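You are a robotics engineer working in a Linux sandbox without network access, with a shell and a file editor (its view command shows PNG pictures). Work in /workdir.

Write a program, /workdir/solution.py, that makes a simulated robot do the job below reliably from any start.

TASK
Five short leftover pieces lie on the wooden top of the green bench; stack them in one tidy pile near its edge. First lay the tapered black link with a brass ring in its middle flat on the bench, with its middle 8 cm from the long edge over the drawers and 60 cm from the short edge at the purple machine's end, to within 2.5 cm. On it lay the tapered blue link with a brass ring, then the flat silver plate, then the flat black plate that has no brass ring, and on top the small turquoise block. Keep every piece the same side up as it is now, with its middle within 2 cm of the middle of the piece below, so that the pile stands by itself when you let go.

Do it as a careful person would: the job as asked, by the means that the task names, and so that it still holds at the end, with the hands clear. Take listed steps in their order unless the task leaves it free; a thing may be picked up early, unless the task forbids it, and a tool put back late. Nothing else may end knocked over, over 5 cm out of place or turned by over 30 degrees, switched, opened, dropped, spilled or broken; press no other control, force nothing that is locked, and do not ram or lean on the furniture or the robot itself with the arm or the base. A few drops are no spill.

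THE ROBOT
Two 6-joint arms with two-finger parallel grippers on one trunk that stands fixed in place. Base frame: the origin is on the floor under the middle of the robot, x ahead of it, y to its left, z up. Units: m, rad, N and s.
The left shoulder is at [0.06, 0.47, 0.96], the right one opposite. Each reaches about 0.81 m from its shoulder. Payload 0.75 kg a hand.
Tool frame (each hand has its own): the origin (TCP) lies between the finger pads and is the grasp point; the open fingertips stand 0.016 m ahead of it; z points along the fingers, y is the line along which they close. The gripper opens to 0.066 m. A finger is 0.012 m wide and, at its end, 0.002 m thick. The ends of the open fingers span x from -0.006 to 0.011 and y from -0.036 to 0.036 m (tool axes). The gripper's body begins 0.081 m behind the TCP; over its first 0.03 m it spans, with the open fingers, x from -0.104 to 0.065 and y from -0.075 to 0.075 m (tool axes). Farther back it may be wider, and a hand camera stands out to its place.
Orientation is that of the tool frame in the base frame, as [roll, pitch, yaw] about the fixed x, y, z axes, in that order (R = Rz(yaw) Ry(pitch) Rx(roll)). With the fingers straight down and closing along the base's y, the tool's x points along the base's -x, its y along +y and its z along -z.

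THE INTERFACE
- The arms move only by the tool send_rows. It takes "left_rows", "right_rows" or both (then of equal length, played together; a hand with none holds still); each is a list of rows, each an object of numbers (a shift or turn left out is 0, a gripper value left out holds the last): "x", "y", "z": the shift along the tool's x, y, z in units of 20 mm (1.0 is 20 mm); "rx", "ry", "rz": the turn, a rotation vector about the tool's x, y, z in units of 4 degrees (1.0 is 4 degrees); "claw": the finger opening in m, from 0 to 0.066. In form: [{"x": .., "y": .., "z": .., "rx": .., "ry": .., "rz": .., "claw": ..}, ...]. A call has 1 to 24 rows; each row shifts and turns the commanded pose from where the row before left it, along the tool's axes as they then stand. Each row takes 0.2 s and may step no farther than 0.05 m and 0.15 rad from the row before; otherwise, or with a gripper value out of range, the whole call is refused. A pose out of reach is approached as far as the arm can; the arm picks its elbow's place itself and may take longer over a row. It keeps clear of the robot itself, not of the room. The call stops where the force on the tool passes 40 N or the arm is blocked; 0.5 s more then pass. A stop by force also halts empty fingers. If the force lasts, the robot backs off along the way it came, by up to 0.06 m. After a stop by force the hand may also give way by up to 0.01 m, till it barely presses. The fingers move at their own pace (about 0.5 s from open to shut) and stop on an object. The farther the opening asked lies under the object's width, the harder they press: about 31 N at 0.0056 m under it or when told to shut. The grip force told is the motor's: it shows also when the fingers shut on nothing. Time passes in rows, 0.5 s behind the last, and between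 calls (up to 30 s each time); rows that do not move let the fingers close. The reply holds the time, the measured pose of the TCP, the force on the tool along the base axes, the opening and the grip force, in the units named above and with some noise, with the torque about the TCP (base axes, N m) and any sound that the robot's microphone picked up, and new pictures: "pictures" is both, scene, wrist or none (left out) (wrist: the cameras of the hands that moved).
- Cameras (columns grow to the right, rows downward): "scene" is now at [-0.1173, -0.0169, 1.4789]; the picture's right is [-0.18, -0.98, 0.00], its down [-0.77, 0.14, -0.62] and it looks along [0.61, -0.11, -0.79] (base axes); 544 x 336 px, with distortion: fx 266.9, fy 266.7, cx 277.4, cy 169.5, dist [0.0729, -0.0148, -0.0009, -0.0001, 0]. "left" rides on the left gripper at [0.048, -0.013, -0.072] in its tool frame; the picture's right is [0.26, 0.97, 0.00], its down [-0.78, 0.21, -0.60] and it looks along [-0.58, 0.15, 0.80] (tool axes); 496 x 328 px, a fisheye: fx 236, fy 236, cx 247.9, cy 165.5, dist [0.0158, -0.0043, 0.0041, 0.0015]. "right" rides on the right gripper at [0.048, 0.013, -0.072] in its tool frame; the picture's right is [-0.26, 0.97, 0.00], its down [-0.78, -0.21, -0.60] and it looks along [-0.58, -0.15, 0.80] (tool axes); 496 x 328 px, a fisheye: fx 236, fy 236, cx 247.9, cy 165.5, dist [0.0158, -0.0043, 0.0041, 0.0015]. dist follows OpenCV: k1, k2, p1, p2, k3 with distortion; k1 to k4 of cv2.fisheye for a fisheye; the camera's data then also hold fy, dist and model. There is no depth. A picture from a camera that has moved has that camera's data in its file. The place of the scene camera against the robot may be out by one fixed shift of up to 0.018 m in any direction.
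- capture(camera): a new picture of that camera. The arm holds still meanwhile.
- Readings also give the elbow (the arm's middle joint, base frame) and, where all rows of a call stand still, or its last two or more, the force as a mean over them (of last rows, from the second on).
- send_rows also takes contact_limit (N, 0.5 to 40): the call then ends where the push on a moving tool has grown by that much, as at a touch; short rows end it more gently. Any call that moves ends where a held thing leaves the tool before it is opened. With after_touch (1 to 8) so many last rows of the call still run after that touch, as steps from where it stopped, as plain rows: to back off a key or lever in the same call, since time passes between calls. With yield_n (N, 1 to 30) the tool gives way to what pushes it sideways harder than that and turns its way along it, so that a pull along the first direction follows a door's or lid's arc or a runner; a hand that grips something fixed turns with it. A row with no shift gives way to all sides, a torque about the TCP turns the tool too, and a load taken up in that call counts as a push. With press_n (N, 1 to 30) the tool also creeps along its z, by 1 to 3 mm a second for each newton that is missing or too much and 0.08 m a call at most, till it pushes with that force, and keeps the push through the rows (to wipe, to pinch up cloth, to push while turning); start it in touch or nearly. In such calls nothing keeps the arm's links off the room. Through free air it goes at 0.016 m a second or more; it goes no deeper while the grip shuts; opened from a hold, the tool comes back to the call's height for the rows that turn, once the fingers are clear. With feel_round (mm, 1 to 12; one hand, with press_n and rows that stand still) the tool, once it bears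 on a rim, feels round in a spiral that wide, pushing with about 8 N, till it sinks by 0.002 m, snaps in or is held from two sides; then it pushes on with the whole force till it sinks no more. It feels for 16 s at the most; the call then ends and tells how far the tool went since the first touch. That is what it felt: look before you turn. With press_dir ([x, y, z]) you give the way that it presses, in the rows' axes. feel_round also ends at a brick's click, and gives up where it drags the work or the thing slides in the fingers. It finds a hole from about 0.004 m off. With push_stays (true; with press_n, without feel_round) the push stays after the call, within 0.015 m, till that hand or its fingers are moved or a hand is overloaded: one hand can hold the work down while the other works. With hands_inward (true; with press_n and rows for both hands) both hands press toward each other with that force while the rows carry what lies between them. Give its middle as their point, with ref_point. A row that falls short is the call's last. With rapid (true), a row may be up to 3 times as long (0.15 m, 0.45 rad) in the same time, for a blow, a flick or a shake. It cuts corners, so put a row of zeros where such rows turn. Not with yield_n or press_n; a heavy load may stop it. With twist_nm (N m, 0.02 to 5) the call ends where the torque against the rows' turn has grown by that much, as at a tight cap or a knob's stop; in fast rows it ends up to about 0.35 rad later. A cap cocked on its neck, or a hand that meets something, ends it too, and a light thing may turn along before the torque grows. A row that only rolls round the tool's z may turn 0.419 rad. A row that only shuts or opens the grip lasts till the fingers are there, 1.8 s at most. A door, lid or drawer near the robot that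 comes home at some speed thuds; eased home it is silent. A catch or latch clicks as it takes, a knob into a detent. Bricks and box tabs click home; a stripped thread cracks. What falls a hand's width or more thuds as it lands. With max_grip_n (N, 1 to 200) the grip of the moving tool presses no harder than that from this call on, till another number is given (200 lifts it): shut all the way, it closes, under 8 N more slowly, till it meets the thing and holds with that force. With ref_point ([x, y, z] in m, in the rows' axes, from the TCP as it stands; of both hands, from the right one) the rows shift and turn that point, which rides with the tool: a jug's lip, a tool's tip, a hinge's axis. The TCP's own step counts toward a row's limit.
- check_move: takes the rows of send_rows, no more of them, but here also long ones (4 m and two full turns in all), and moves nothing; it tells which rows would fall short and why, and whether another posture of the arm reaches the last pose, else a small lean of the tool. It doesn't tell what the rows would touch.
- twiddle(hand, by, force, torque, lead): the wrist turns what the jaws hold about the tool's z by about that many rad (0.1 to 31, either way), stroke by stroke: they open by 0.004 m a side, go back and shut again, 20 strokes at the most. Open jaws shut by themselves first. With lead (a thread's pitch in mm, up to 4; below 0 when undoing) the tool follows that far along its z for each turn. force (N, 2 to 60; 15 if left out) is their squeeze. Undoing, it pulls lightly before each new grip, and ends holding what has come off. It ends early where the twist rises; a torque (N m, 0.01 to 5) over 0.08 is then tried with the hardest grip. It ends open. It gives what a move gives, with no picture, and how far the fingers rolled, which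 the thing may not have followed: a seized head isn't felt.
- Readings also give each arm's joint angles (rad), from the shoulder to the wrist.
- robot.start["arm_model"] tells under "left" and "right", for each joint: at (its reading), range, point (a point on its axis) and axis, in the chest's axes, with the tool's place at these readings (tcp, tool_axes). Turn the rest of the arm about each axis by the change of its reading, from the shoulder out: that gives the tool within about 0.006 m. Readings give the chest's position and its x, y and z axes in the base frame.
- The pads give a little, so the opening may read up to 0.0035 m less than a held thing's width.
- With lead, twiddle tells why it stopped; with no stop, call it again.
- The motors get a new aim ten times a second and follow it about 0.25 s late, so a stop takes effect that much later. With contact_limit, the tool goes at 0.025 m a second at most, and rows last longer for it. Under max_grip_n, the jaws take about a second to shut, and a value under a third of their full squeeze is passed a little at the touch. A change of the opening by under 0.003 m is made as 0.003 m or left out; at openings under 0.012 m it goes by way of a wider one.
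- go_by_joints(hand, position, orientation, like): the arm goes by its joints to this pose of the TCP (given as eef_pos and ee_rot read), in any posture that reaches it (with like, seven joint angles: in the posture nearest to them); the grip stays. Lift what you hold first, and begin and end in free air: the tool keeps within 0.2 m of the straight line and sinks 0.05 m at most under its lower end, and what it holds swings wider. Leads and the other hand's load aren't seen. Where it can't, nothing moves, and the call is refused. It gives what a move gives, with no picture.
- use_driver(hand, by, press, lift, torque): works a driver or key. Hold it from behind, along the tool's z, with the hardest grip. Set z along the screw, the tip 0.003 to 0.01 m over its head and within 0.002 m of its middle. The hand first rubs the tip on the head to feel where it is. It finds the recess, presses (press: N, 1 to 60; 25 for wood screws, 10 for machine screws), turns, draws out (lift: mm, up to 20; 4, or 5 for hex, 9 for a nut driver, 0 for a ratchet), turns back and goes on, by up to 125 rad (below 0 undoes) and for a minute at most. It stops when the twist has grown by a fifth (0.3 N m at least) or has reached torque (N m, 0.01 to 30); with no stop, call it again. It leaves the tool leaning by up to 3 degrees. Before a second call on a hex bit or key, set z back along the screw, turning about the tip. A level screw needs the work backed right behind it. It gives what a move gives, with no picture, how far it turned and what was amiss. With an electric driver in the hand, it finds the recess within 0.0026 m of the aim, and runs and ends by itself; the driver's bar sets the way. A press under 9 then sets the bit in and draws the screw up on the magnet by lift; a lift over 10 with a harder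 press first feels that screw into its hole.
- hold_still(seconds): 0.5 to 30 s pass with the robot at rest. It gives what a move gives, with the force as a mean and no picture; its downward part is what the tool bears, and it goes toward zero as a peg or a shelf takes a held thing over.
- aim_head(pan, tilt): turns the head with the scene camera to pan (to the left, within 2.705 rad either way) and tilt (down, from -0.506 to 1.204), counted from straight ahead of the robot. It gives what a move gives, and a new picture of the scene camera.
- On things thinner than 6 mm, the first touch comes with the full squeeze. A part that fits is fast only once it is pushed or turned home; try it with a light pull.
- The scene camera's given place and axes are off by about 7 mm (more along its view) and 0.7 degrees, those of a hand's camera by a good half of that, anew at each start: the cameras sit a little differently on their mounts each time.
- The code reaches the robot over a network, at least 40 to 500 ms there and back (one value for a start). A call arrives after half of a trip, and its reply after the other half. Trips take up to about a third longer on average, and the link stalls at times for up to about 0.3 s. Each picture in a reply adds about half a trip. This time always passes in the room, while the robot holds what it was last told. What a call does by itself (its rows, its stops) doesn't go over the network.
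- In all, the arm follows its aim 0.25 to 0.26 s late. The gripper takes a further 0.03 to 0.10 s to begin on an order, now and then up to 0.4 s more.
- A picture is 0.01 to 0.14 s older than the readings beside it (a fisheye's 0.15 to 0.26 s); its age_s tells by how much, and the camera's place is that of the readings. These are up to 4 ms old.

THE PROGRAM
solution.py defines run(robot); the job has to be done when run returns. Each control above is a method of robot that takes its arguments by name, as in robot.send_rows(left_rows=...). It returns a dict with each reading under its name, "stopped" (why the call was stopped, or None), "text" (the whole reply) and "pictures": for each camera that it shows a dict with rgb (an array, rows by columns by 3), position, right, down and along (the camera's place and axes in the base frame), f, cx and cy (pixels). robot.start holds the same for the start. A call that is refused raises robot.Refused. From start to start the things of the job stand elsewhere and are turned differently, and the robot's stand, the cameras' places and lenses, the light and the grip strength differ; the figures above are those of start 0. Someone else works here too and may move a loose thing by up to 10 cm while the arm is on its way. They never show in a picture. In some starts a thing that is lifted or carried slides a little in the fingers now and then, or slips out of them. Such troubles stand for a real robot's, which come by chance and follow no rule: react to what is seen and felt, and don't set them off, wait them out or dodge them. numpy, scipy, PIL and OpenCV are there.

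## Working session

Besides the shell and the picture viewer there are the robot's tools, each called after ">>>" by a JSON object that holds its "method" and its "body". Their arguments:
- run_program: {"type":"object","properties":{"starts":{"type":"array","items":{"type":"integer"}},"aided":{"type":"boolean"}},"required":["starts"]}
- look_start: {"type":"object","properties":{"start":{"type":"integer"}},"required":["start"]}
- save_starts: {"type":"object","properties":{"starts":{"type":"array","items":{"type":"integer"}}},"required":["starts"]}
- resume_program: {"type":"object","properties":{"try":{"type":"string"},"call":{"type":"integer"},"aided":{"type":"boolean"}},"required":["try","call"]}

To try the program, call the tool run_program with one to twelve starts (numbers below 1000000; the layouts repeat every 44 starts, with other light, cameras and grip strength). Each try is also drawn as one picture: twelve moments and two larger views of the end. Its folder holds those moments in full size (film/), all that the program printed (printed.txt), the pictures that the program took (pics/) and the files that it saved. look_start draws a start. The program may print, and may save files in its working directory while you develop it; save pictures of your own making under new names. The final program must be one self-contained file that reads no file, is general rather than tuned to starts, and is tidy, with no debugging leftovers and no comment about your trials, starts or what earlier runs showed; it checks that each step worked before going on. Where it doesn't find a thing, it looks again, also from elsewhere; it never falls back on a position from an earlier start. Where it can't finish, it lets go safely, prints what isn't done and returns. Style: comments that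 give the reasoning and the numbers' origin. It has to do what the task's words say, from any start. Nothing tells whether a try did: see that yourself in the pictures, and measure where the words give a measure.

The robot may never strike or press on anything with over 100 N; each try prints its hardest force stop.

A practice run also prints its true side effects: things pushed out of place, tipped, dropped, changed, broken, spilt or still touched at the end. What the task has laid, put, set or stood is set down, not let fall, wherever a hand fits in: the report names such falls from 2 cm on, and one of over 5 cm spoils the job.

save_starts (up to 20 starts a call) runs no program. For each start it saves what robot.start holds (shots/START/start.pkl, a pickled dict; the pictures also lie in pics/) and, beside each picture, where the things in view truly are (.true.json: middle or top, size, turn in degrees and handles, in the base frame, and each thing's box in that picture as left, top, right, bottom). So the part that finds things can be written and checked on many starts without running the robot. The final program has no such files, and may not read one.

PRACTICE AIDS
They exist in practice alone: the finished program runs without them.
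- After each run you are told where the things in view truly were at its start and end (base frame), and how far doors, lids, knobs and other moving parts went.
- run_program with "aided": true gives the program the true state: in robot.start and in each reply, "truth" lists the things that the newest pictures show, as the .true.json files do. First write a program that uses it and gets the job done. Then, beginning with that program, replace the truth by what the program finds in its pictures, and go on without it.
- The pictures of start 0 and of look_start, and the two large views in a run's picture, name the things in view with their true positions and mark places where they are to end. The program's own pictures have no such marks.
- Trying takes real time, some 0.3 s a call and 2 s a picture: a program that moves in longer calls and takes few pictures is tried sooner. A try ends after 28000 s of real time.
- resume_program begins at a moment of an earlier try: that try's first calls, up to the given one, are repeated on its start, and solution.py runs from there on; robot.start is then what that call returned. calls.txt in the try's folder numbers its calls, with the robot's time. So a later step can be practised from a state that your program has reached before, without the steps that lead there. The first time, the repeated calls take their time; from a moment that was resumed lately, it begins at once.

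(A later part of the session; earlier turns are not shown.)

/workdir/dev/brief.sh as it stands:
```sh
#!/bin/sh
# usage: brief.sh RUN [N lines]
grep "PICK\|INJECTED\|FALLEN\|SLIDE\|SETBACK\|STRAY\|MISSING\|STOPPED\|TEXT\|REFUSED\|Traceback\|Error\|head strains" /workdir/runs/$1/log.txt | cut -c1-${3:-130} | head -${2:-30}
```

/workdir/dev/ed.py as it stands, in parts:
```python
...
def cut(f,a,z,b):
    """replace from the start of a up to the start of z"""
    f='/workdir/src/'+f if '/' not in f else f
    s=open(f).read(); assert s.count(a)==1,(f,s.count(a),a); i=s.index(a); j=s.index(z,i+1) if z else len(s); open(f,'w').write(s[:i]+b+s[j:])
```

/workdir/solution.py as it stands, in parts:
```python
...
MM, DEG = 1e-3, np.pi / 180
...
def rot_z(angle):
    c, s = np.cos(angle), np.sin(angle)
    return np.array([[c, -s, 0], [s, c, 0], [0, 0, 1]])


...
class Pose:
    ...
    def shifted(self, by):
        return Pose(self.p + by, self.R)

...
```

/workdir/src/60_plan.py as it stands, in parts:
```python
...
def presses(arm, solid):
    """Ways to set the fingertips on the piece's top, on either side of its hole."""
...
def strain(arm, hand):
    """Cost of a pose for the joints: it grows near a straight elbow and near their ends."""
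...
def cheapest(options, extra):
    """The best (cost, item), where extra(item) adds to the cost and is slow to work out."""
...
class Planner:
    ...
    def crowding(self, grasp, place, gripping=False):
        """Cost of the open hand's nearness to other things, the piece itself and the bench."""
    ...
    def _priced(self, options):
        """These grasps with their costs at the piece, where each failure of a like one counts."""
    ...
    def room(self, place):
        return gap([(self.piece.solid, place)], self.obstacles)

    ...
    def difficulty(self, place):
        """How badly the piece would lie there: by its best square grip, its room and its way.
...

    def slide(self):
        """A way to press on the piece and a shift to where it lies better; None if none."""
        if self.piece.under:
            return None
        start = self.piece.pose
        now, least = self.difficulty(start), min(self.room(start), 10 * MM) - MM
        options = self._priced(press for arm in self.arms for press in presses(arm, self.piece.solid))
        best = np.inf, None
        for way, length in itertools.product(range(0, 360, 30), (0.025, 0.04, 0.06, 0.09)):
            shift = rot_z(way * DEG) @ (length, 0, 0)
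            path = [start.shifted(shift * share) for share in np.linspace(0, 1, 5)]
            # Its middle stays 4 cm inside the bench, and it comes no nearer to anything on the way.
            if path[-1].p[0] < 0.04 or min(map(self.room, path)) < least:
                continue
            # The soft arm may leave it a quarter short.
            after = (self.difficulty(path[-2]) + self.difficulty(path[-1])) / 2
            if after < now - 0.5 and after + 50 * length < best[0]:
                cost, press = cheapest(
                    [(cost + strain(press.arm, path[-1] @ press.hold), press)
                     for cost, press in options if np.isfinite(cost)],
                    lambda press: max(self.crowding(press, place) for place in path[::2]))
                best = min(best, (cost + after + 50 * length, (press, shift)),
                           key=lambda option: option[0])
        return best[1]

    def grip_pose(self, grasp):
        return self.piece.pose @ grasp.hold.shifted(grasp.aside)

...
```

>>> {"method": "run_program", "body": {"starts": [34,39,41], "aided": true}}

```text
start 34: the program ran to its end; ended at 481 s after 256 calls; force stops 0; side effects: none; picture: runs/025_start34/film.png
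truly, at the start (base frame, m): rocker link middle [0.375, -0.04, 0.908], turned 90.0 degrees; wheel bench middle [0.644, 0.2, 0.45], turned -90.0 degrees; rocker link middle [0.358, 0.176, 0.908], turned 90.0 degrees; brake adapter middle [0.488, -0.359, 0.905], turned 90.0 degrees; brake adapter middle [0.536, 0.327, 0.905], turned -180.0 degrees; hose block middle [0.605, -0.077, 0.91], turned 90.0 degrees; spoke tension meter middle [0.487, 0.5, 0.91], turned -90.0 degrees; spoke clamp jaw middle [0.522, -0.38, 0.965], slid to 0.0 (shut 0.0, open 0.034); gauge needle middle [0.722, 0.095, 1.07], turned to 135.0 degrees (shut 0.0, open 270.0); rotor feeler middle [0.714, 0.075, 0.995], slid to 0.0 (shut 0.0, open 0.02)
truly, at the end (base frame, m): rocker link middle [0.385, 0.006, 0.908], turned 90.0 degrees; wheel bench middle [0.644, 0.2, 0.45], turned -90.0 degrees; rocker link middle [0.386, 0.004, 0.924], turned 89.0 degrees; brake adapter middle [0.387, 0.003, 0.937], turned 90.0 degrees; brake adapter middle [0.388, 0.002, 0.947], turned 90.0 degrees; hose block middle [0.387, 0.001, 0.962], turned 90.0 degrees; red spoke key middle [0.4, 0.7, 0.904], turned -70.0 degrees; rim feeler middle [0.588, 0.78, 1.09], slid to 0.0 (shut 0.0, open 0.02); spoke tension meter middle [0.487, 0.5, 0.91], turned -90.0 degrees; spoke threader crank middle [0.55, -0.553, 0.944], turned to 0.0 degrees (shut 0.0, open 360.0); thread rolling die middle [0.564, -0.454, 0.962], turned to 0.0 degrees (shut 0.0, open 360.0)
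truly, parts that move: spoke clamp jaw slides from 0 (shut) to 34 (open) mm: 0 at the start, 0 to 0 on the way, 0 at the end; gauge needle turns from 0 (shut) to 270 (open) degrees: 135 at the start, 135 to 135 on the way, 135 at the end; rotor feeler slides from 0 (shut) to 20 (open) mm: 0 at the start, 0 to 0 on the way, 0 at the end; spoke threader crank turns from 0 (shut) to 360 (open) degrees: 0 at the start, 0 to 0 on the way, 0 at the end; rim feeler slides from 0 (shut) to 20 (open) mm: 0 at the start, 0 to 0 on the way, 0 at the end; thread rolling die turns from 0 (shut) to 360 (open) degrees: 0 at the start, 0 to 0 on the way, 0 at the end; spoke clamp lever turns from 0 (shut) to 60 (open) degrees: 0 at the start, 0 to 0 on the way, 0 at the end; wheel bench upper right drawer slides from 0 (shut) to 380 (open) mm: 0 at the start, 0 to 0 on the way, 0 at the end
The pile stands.

start 39: the program ran to its end; ended at 864 s after 376 calls; force stops 0; side effects: none; picture: runs/025_start39/film.png
truly, at the start (base frame, m): rocker link middle [0.508, -0.103, 0.908], turned 90.0 degrees; wheel bench middle [0.694, 0.15, 0.45], turned -90.0 degrees; rocker link middle [0.417, 0.139, 0.908], turned 90.0 degrees; brake adapter middle [0.522, -0.329, 0.905], turned 90.0 degrees; brake adapter middle [0.493, 0.181, 0.905], turned -180.0 degrees; hose block middle [0.639, -0.135, 0.91], turned 90.0 degrees; spoke clamp jaw middle [0.572, -0.43, 0.965], slid to 0.0 (shut 0.0, open 0.034); spoke clamp lever middle [0.64, -0.43, 1.002], turned to 0.0 degrees (shut 0.0, open 60.0)
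truly, at the end (base frame, m): rocker link middle [0.432, -0.046, 0.908], turned 91.0 degrees; wheel bench middle [0.694, 0.15, 0.45], turned -90.0 degrees; rocker link middle [0.435, -0.046, 0.924], turned 90.0 degrees; brake adapter middle [0.436, -0.045, 0.937], turned 90.0 degrees; brake adapter middle [0.436, -0.046, 0.947], turned 90.0 degrees; hose block middle [0.437, -0.047, 0.962], turned 91.0 degrees; red spoke key middle [0.45, 0.65, 0.904], turned -70.0 degrees; rim feeler middle [0.638, 0.73, 1.09], slid to 0.0 (shut 0.0, open 0.02); gauge needle middle [0.647, 0.73, 1.167], turned to 135.0 degrees (shut 0.0, open 270.0); spoke threader crank middle [0.6, -0.603, 0.944], turned to 0.0 degrees (shut 0.0, open 360.0); spoke tension meter middle [0.532, 0.45, 0.91], turned -90.0 degrees
truly, parts that move: spoke clamp jaw slides from 0 (shut) to 34 (open) mm: 0 at the start, 0 to 0 on the way, 0 at the end; spoke clamp lever turns from 0 (shut) to 60 (open) degrees: 0 at the start, 0 to 0 on the way, 0 at the end; spoke threader crank turns from 0 (shut) to 360 (open) degrees: 0 at the start, 0 to 0 on the way, 0 at the end; rim feeler slides from 0 (shut) to 20 (open) mm: 0 at the start, 0 to 0 on the way, 0 at the end; thread rolling die turns from 0 (shut) to 360 (open) degrees: 0 at the start, 0 to 0 on the way, 0 at the end; rotor feeler slides from 0 (shut) to 20 (open) mm: 0 at the start, 0 to 0 on the way, 0 at the end; rotor on the gauge turns from 0 (shut) to 360 (open) degrees: 0 at the start, 0 to 0 on the way, 0 at the end; wheel bench upper right drawer slides from 0 (shut) to 380 (open) mm: 0 at the start, 0 to 0 on the way, 0 at the end
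Setback: stopped in row 6 (right hand): the held thing left the tool; the commanded pose is now the measured one
Setback: the black plate isn't where it was
Setback: stopped in row 6 (left hand): the held thing left the tool; the commanded pose is now the measured one
The pile stands.

start 41: the program ran to its end; ended at 420 s after 223 calls; force stops 0; side effects: none; picture: runs/025_start41/film.png
truly, at the start (base frame, m): rocker link middle [0.445, -0.065, 0.908], turned 90.0 degrees; wheel bench middle [0.644, 0.1, 0.45], turned -90.0 degrees; rocker link middle [0.387, 0.095, 0.908], turned 90.0 degrees; brake adapter middle [0.466, -0.208, 0.905], turned 90.0 degrees; brake adapter middle [0.594, 0.081, 0.905], turned -180.0 degrees; hose block middle [0.526, -0.041, 0.91], turned 90.0 degrees; spoke tension meter middle [0.506, 0.4, 0.91], turned -90.0 degrees
truly, at the end (base frame, m): rocker link middle [0.382, -0.094, 0.908], turned 90.0 degrees; wheel bench middle [0.644, 0.1, 0.45], turned -90.0 degrees; rocker link middle [0.381, -0.1, 0.924], turned 89.0 degrees; brake adapter middle [0.38, -0.099, 0.937], turned 89.0 degrees; brake adapter middle [0.382, -0.097, 0.947], turned 90.0 degrees; hose block middle [0.384, -0.096, 0.962], turned 89.0 degrees; red spoke key middle [0.4, 0.6, 0.904], turned -70.0 degrees; spoke threader crank middle [0.55, -0.653, 0.944], turned to 0.0 degrees (shut 0.0, open 360.0); spoke clamp jaw middle [0.522, -0.48, 0.965], slid to 0.0 (shut 0.0, open 0.034); thread rolling die middle [0.564, -0.554, 0.962], turned to 0.0 degrees (shut 0.0, open 360.0); spoke clamp lever middle [0.59, -0.48, 1.002], turned to 0.0 degrees (shut 0.0, open 60.0)
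truly, parts that move: rim feeler slides from 0 (shut) to 20 (open) mm: 0 at the start, 0 to 0 on the way, 0 at the end; spoke clamp jaw slides from 0 (shut) to 34 (open) mm: 0 at the start, 0 to 0 on the way, 0 at the end; spoke threader crank turns from 0 (shut) to 360 (open) degrees: 0 at the start, 0 to 0 on the way, 0 at the end; thread rolling die turns from 0 (shut) to 360 (open) degrees: 0 at the start, 0 to 0 on the way, 0 at the end; spoke clamp lever turns from 0 (shut) to 60 (open) degrees: 0 at the start, 0 to 0 on the way, 0 at the end; gauge needle turns from 0 (shut) to 270 (open) degrees: 135 at the start, 135 to 135 on the way, 135 at the end; rotor feeler slides from 0 (shut) to 20 (open) mm: 0 at the start, 0 to 0 on the way, 0 at the end; rotor on the gauge turns from 0 (shut) to 360 (open) degrees: 0 at the start, 0 to 0 on the way, 0 at the end
The pile stands.
```

```bash
cd /workdir && for s in 34 39 41; do echo "== $s"; grep "mount" runs/025_start$s/log.txt; dev/brief.sh 025_start$s 40 170 | grep -v TEXT; done; echo; for s in 34 39; do grep -A14 "SLIDE.*turq" runs/025_start$s/log.txt | grep -v "head strain" | sed 's/blal.*turb/turb/' | cut -c1-200; done; echo; wc -l /tmp/cov/a0.txt; grep -E "FAIL|SLIDE" /tmp/cov/a0.txt | cut -c1-200
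```

```text
== 34
  6 mount left [1.9 -5.9 -9.7]
 13 mount right [1.0 -4.0 2.4]
 16 PICK black link right lean 12 skew 0 aside 0 q [0.89 0.74 1.08 0.14 1.17 2.41]
 54 PICK blue link left lean 12 skew 0 aside 0 q [-0.71 0.39 1.62 -0.19 1.00 -2.19]
 90 SLIDE[-52.0 30.0 0.0] silver plate right lean 12 skew 0 aside 0 q [0.33 0.45 1.51 -0.18 1.03 -2.18]
111 PICK silver plate right lean -12 skew 0 aside 0 q [0.25 0.40 1.61 0.23 1.06 -1.41]
148 PICK black plate left lean -12 skew 0 aside 0 q [-0.31 0.58 1.32 0.06 1.02 -0.35]
189 SLIDE[-90.0 0.0 0.0] turquoise block right lean 40 skew 0 aside 0 q [0.78 1.04 0.62 -0.56 0.99 -2.16]
210 PICK turquoise block right lean 12 skew 0 aside 4 q [0.67 1.06 0.49 0.17 1.43 2.25]
== 39
  7 mount left [-0.4 1.2 -9.9]
 13 mount right [2.9 3.5 -8.6]
 16 PICK black link right lean 22 skew 0 aside 0 q [0.56 0.91 0.80 0.34 1.24 2.04]
 50 PICK blue link left lean -35 skew 0 aside 0 q [-0.52 0.55 1.50 -0.70 0.90 1.46]
 87 SLIDE[-21.7 12.5 0.0] silver plate right lean 0 skew 0 aside 0 q [0.29 0.69 1.13 -0.00 1.34 -1.30]
112 PICK silver plate right lean 12 skew 0 aside 0 q [0.24 0.62 1.27 0.22 1.22 1.72]
125 STOPPED stopped in row 6 (right hand): the held thing left the tool; the commanded pose is now the measured one
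126 SETBACK in _send stopped in row 6 (right hand): the held thing left the tool; the commanded pose is now the measured one
129 FALLEN silver plate sure sc 95/100 85/100 77/100 68/100 62/100 55/100 50/100 44/100 tilt [0.0 0.0] silp[152 329 0] 89 err[-2.6 -1.7 -0.0] 0.4
134 SLIDE[-12.5 21.7 0.0] silver plate right lean 0 skew 0 aside 0 q [0.32 0.64 1.20 0.00 1.31 -1.79]
157 PICK silver plate right lean -22 skew 0 aside 0 q [0.21 0.57 1.38 0.41 1.16 -1.52]
194 PICK black plate left lean -40 skew 0 aside 0 q [-0.81 0.55 1.54 0.86 0.71 -1.37]
202 FALLEN black plate sure sc 82/68 95/59 79/55 59/37 61/29 38/24 45/100 0/0 tilt [0.0 0.0] blap[209 798 0] -0 err[0.4 -0.2 -0.0] -0.2
202 SETBACK in pick the black plate isn't where it was
210 PICK black plate left lean -40 skew 0 aside 0 q [-0.75 0.77 1.17 0.74 0.79 -1.18]
224 STOPPED stopped in row 6 (left hand): the held thing left the tool; the commanded pose is now the measured one
225 SETBACK in _send stopped in row 6 (left hand): the held thing left the tool; the commanded pose is now the measured one
228 FALLEN black plate sure sc 92/100 85/100 74/100 62/100 52/100 57/75 50/68 1/5 tilt [0.0 0.0] blap[209 801 0] -3 err[-0.4 1.2 -0.0] -0.0
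233 PICK black plate left lean -40 skew 0 aside 0 q [-0.74 0.74 1.22 0.72 0.72 -1.11]
272 SLIDE[-21.7 12.5 0.0] turquoise block right lean 40 skew 0 aside 0 q [0.64 1.00 0.70 -0.48 0.92 -2.35]
296 SLIDE[-90.0 0.0 0.0] turquoise block right lean -40 skew 0 aside 0 q [0.68 0.98 0.72 -0.51 0.95 0.86]
317 SLIDE[-34.6 20.0 0.0] turquoise block right lean 22 skew 0 aside 0 q [0.56 0.82 0.91 0.20 1.09 2.59]
339 PICK turquoise block right lean 22 skew 0 aside 0 q [0.57 0.89 0.85 0.34 1.22 2.05]
== 41
  7 mount left [-11.0 3.1 -2.6]
 14 mount right [-1.3 1.6 -5.5]
 17 PICK black link right lean 12 skew 0 aside 0 q [0.75 0.84 0.90 0.16 1.26 2.29]
 53 PICK blue link left lean 35 skew 0 aside 0 q [-0.67 0.51 1.56 -0.69 0.78 -1.82]
 94 PICK silver plate right lean 12 skew 0 aside 0 q [0.62 0.77 1.01 -0.11 1.48 -0.96]
140 PICK black plate left lean -45 skew 0 aside 0 q [-0.74 0.99 0.80 0.61 0.90 -1.09]
179 PICK turquoise block right lean 35 skew 0 aside 0 q [0.57 1.03 0.66 0.61 1.15 1.96]

189 SLIDE[-90.0 0.0 0.0] turquoise block right lean 40 skew 0 aside 0 q [0.78 1.04 0.62 -0.56 0.99 -2.16]
190   grip 16 -> 16.1 hand [-68.3 -98.1 229.5]
195 look r hand[225 524 118] moved[0.7 1.0 1.6][0.2 -0.3 0.2] strain[0] sc[63/12 94/100] su[88 0]  :: turb[302 522 -0] 90 err[-2.6 -0.9 -0.0] 0.1
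196   settle n1 first [-0 1 -0] miss [-0.3 0.9 -0.3] lag [-0 -5 1 3]
197 look r hand[274 523 57] moved[0.2 0.2 -0.2][0.0 0.0 0.0] strain[0] sc[95/96] su[81 0]  :: turb[302 522 0] 90 err[-2.9 -1.3 0.0] 0.1
198   settle n1 first [0 1 -0] miss [0.3 0.7 -0.4] lag [-0 -9 2 3]
201   touch miss [2.4 2.8 0.8] F [-19.6, -18.5, -2.6]
204 look r hand[162 524 85] moved[0.0 0.1 0.5][-0.0 -0.1 0.0] strain[0] sc[88/100] su[84 0]  :: turb[214 522 -0] 89 err[-3.4 -1.4 -0.0] 0.2
210 SURVEY turb[215 522 0] 89 err[-2.5 -1.2 0.0] 0.3  clutter 1
210 PICK turquoise block right lean 12 skew 0 aside 4 q [0.67 1.06 0.49 0.17 1.43 2.25]
211   grip 50 -> 50.1 hand [-68.1 -97.5 238.2]
217 look r hand[206 502 100] moved[-2.0 1.5 -0.4][-0.1 0.2 -0.3] strain[0] sc[61/83 89/100] su[97 91 70]  :: blap[86 601 42] -91^ err[-2.2 -1.1 0.2] 0.5 | turb[216 521 0] 89 err[-1.2 -2.1 0.0] -0.3
218   settle n1 first [1 -0 -1] miss [0.5 -0.3 -1.1] lag [0 -7 -0 -6]
219 look r hand[212 512 53] moved[0.4 0.3 -0.4][0.1 0.1 -0.1] strain[0] sc[46/44 86/100] su[94 93 30]  :: blap[85 601 42] -90^ err[-2.5 -1.4 0.2] 0.8 | turb[215 520 0] 89 err[-1.5 -2.7 0.0] -0.4
272 SLIDE[-21.7 12.5 0.0] turquoise block right lean 40 skew 0 aside 0 q [0.64 1.00 0.70 -0.48 0.92 -2.35]
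273   grip 16 -> 16.0 hand [-129.8 -47.7 231.1]
278 look r hand[210 512 116] moved[2.1 1.0 2.8][0.2 -0.7 0.3] strain[1] sc[91/100] su[89 0]  :: turb[287 513 0] 90 err[-2.2 -1.9 0.0] 0.4
279   settle n1 first [-2 0 -3] miss [-2.0 0.3 -3.3] lag [3 -12 4 -5]
280 look r hand[257 513 53] moved[0.4 -0.3 -0.4][-0.0 0.0 -0.0] strain[0] sc[88/96] su[79 0]  :: turb[286 513 0] 91 err[-2.8 -1.6 0.0] 0.5
284   settle n4 first [-0 0 -2] miss [-1.0 -0.1 0.1] lag [1 -3 2 -10]
287   touch miss [1.8 1.3 0.4] F [-20.4, -14.8, -1.0]
290 look r hand[214 525 86] moved[-0.1 0.0 0.1][0.0 -0.0 0.0] strain[0] sc[91/100] su[81 0]  :: turb[272 526 -0] 90 err[-2.0 -1.1 -0.0] -0.0
296 SURVEY turb[272 526 -0] 90 err[-1.6 -0.5 -0.0] -0.1  clutter 1
296 SLIDE[-90.0 0.0 0.0] turquoise block right lean -40 skew 0 aside 0 q [0.68 0.98 0.72 -0.51 0.95 0.86]
297   grip 16 -> 16.0 hand [-128.3 -51.5 230.1]
301 look r hand[191 528 111] moved[-3.8 0.8 -2.8][0.3 0.8 -0.3] strain[0] sc[83/100] su[94 88]  :: turb[273 527 -0] 90 err[-1.2 -0.5 -0.0] -0.5
302   settle n1 first [1 -0 -0] miss [1.0 -0.5 -0.5] lag [-4 6 -5 6]
303 look r hand[245 526 57] moved[-0.2 -0.2 -0.5][-0.0 0.0 -0.1] strain[0] sc[89/100] su[92 100]  :: turb[273 527 0] 90 err[-0.9 -0.3 0.0] -0.4
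305   settle n2 first [-0 1 -1] miss [-0.2 0.3 -0.7] lag [-4 3 -5 6]
308   touch miss [2.3 1.5 1.3] F [-9.1, -4.9, 1.2]
311 look r hand[129 523 85] moved[-0.2 -0.1 0.0][-0.1 0.0 0.1] strain[0] sc[88/21 90/100] su[89 100]  :: turb[185 525 -0] 89 err[-1.4 -1.7 -0.0] -0.3
317 SURVEY turb[185 525 -0] 89 err[-1.3 -1.6 -0.0] -0.5  clutter 1
317 SLIDE[-34.6 20.0 0.0] turquoise block right lean 22 skew 0 aside 0 q [0.56 0.82 0.91 0.20 1.09 2.59]
318   grip 16 -> 16.0 hand [-126.8 -51.1 230.3]
323 look r hand[167 494 121] moved[2.7 1.3 3.5][0.6 -0.4 -0.4] strain[1] sc[76/100 95/95] su[96 100]  :: turb[183 525 0] 88 err[-3.2 -1.9 0.0] -0.7
325   settle n2 first [-2 -1 -3] miss [0.1 0.4 -1.4] lag [0 4 -2 -6]
326 look r hand[177 513 57] moved[0.7 0.2 -0.6][-0.1 -0.0 0.0] strain[1] sc[52/99 95/75] su[98 89 10]  :: blap[83 602 42] -90^ err[-3.3 -1.2 0.2] 0.1 | turb[183 525 -0] 88 err[-2.8 -1.9 -0.0] -0.6
327   settle n1 first [-0 1 1] miss [-0.2 0.8 1.3] lag [0 4 -2 -6]
330   touch miss [2.5 2.4 -0.1] F [-10.3, -8.4, 4.9]
333 look r hand[142 523 88] moved[-0.5 0.1 0.6][0.0 0.0 0.1] strain[1] sc[82/100 96/84] su[81 98 95]  :: blap[83 602 42] -90^ err[-3.5 -1.0 0.2] 0.1 | turb[155 546 -0] 88 err[-2.8 -1.0 -0.0] 0.3
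339 SURVEY turb[155 546 -0] 88 err[-2.7 -0.7 -0.0] 0.4  clutter 1
339 PICK turquoise block right lean 22 skew 0 aside 0 q [0.57 0.89 0.85 0.34 1.22 2.05]
340   grip 50 -> 50.0 hand [-125.9 -50.2 229.9]
345 look r hand[154 511 101] moved[-0.5 0.7 0.2][0.1 0.0 0.1] strain[0] sc[74/92 96/100] su[98 89 70]  :: blap[83 602 42] -90^ err[-2.9 -1.2 0.2] 0.1 | turb[156 546 -0] 88 err[-2.1 -0.9 -0.0] 0.4
346   settle n1 first [-1 -0 -3] miss [-0.7 -0.1 -3.1] lag [-5 3 -2 2]
347 look r hand[154 529 52] moved[-0.1 0.1 -0.1][0.1 0.1 0.1] strain[1] sc[69/91 97/100] su[100 88 60]  :: blap[83 602 42] -90^ err[-3.5 -1.0 0.2] 0.3 | turb[156 546 0] 89 err[-2.3 -0.9 0.0] 0.6

220 /tmp/cov/a0.txt
0 3 0 (218,559) 84 SLIDE[-22.  12.] l l22 s0 a0 e0.80 | blal l l22 e0.75
0 5 2 (165,439) 102 SLIDE[-52.  30.] r l22 s0 a0 e0.72 | silp l l-30 e0.59 k1/0
0 7 0 (155,654) 88 SLIDE[-22. -13.] r l0 s0 a0 e0.97 | blal r l0 e1.14
0 11 4 (394,584) 88 SLIDE[-90.   0.] r l-40 s0 a0 e0.49 | turb r l-45 e0.50 k2/3
0 25 2 (177,417) 104 SLIDE[-35.  20.] r l12 s0 a0 e0.93 | silp r l22 e1.00 k1/0
0 27 2 (181,213) 94 SLIDE[-52.  30.] r l22 s0 a0 e1.31 | silp r l-45 e0.77 13s
0 33 2 (175,313) 75 SLIDE[-35.  20.] r l12 s0 a0 e0.92 | silp r l-45 e1.52
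0 34 2 (168,173) 95 SLIDE[-35.  20.] r l12 s0 a0 e1.50 | silp r l-12 e1.63 18s
0 37 4 (390,630) 91 SLIDE[-78.  45.] l l-40 s0 a0 e0.63 | turb l l40 e0.76 k0/3
0 39 4 (365,544) 100 turquoise block:NONE | FAIL
```

```bash
cd /workdir && export PYTHONPATH=$PYTHONPATH:dev && printf '\n\n' >> src/50_world.py && cat > /tmp/e2.py <<'E'
from ed import *
cut('60_plan.py','    def slide(self):','    def grip_pose(self, grasp):','''    def slide(self):
        """A way to press on the piece and a shift to where it lies better; None if none."""
        if self.piece.under:
            return None
        start, slides = self.piece.pose, []
        now, least = self.difficulty(start), min(self.room(start), 10 * MM) - MM
        options = self._priced(press for arm in self.arms
                               for press in presses(arm, self.piece.solid))
        for way, length in itertools.product(range(0, 360, 30), (0.025, 0.04, 0.06, 0.09)):
            shift = rot_z(way * DEG) @ (length, 0, 0)
            path = [start.shifted(shift * share) for share in np.linspace(0, 1, 5)]
            # Its middle stays 4 cm inside the bench, and it comes no nearer to anything on the way.
            if path[-1].p[0] < 0.04 or min(map(self.room, path)) < least:
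                continue
            # The soft arm may leave it a quarter short.  Asking for a gain rules out going round.
            after = np.mean([self.difficulty(place) for place in path[-2:]])
            if after < now - 0.5:
                cost, press = cheapest(
                    [(cost + strain(press.arm, path[-1] @ press.hold), press)
                     for cost, press in options if np.isfinite(cost)],
                    lambda press: max(self.crowding(press, place) for place in path[::2]))
                slides.append((cost + after + 50 * length, (press, shift)))
        return cheapest(slides, lambda slide: 0)[1]

''')
E
python /tmp/e2.py && ./build.sh && awk 'length>100' solution.py; python dev/unused.py; diff <(cat dev/src_021/[0-9]*.py) solution.py | grep -c '^[<>]'; (OMP_NUM_THREADS=1 nohup python dev/t_cover.py 1 3 > /tmp/cov/a1.txt 2>&1 &); OMP_NUM_THREADS=1 timeout 560 python dev/t_plan.py 20 21 22 23 24 25 26 27 28 29 30 31 32 33 34 35 36 37 38 39 40 41 42 43 | grep -E "SLIDE|FAIL" | cut -c1-330
```

```text
never read: ['_', 'run']
94
27 f0.35 e-0.50 blal l l12 e0.95 | blul l l12 a4 e0.83 k1/0 | SLIDE silver plate r15 9.3 [-22.  12.]r l0 s0 a0 e0.91 4s | silp r l12 e0.86 STOP(0.08,0.40) 13s | silp l l-40 e0.80 | blap l l0 e1.40 | turb l l35 e0.73 k0/3
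30 f0.25 e-0.65 blal r l12 e0.78 | blul l l22 e1.45 | SLIDE silver plate r24 2.6 [-12.  22.]r l0 s0 a0 e1.35 6s | silp r l0 e1.34 | blap l l-22 e1.36 | turb l l22 e0.98 k0/3
31 f0.35 e-0.55 blal r l35 e1.04 | blul l l12 e1.17 | SLIDE silver plate r24 7.5 [-12.  22.]r l12 s0 a0 e0.91 3s | silp r l35 a4 e1.15 k4/0 | blap l l12 e1.05 | turb l l40 e0.56 k0/3
32 f0.25 e-0.55 blal l l12 e0.95 | blul l l12 e0.74 | SLIDE silver plate r5 None [-35.  20.]r l0 s0 a0 e0.94 3s | silp r l22 e1.36 | blap l l0 e1.58 | turb l l40 s10 e0.69 STOP(0.22,0.70) 38s | turb l l0 e0.91 k0/3
34 f0.30 e-0.60 blal r l12 e1.06 | blul l l12 e1.61 | SLIDE silver plate r2 None [-52.  30.]r l22 s0 a0 e1.62 8s | silp r l12 e1.62 | blap l l-12 e1.31 | SLIDE turquoise block r14 None [-22.  12.]r l40 s0 a0 e0.59 1s | SLIDE turquoise block r27 None [-78.  45.]r l-30 s0 a0 e0.64 1s | turb l l40 e0.57 k0/3
39 f0.35 e-0.65 blal r l22 e0.85 | blul l l-30 e1.50 | SLIDE silver plate r18 5.8 [-22.  12.]r l0 s0 a0 e1.14 3s | silp r l12 e1.32 | blap l l-35 e1.51 | SLIDE turquoise block r6 None [-52.  30.]r l-40 s0 a0 e0.71 1s | turb r l-22 s-34 e0.49 STOP(0.16,0.50) k1/1 | turb r l22 e1.00 k0/3
42 f0.35 e-0.55 SLIDE black link r18 10.7 [-22.  12.]r l22 s0 a0 e0.78 2s | blal r l35 a4 e1.00 k3/0 | blul l l12 e1.41 | silp r l35 e1.72 | blap l l12 e1.19 | turb l l40 e0.62 k0/3
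```

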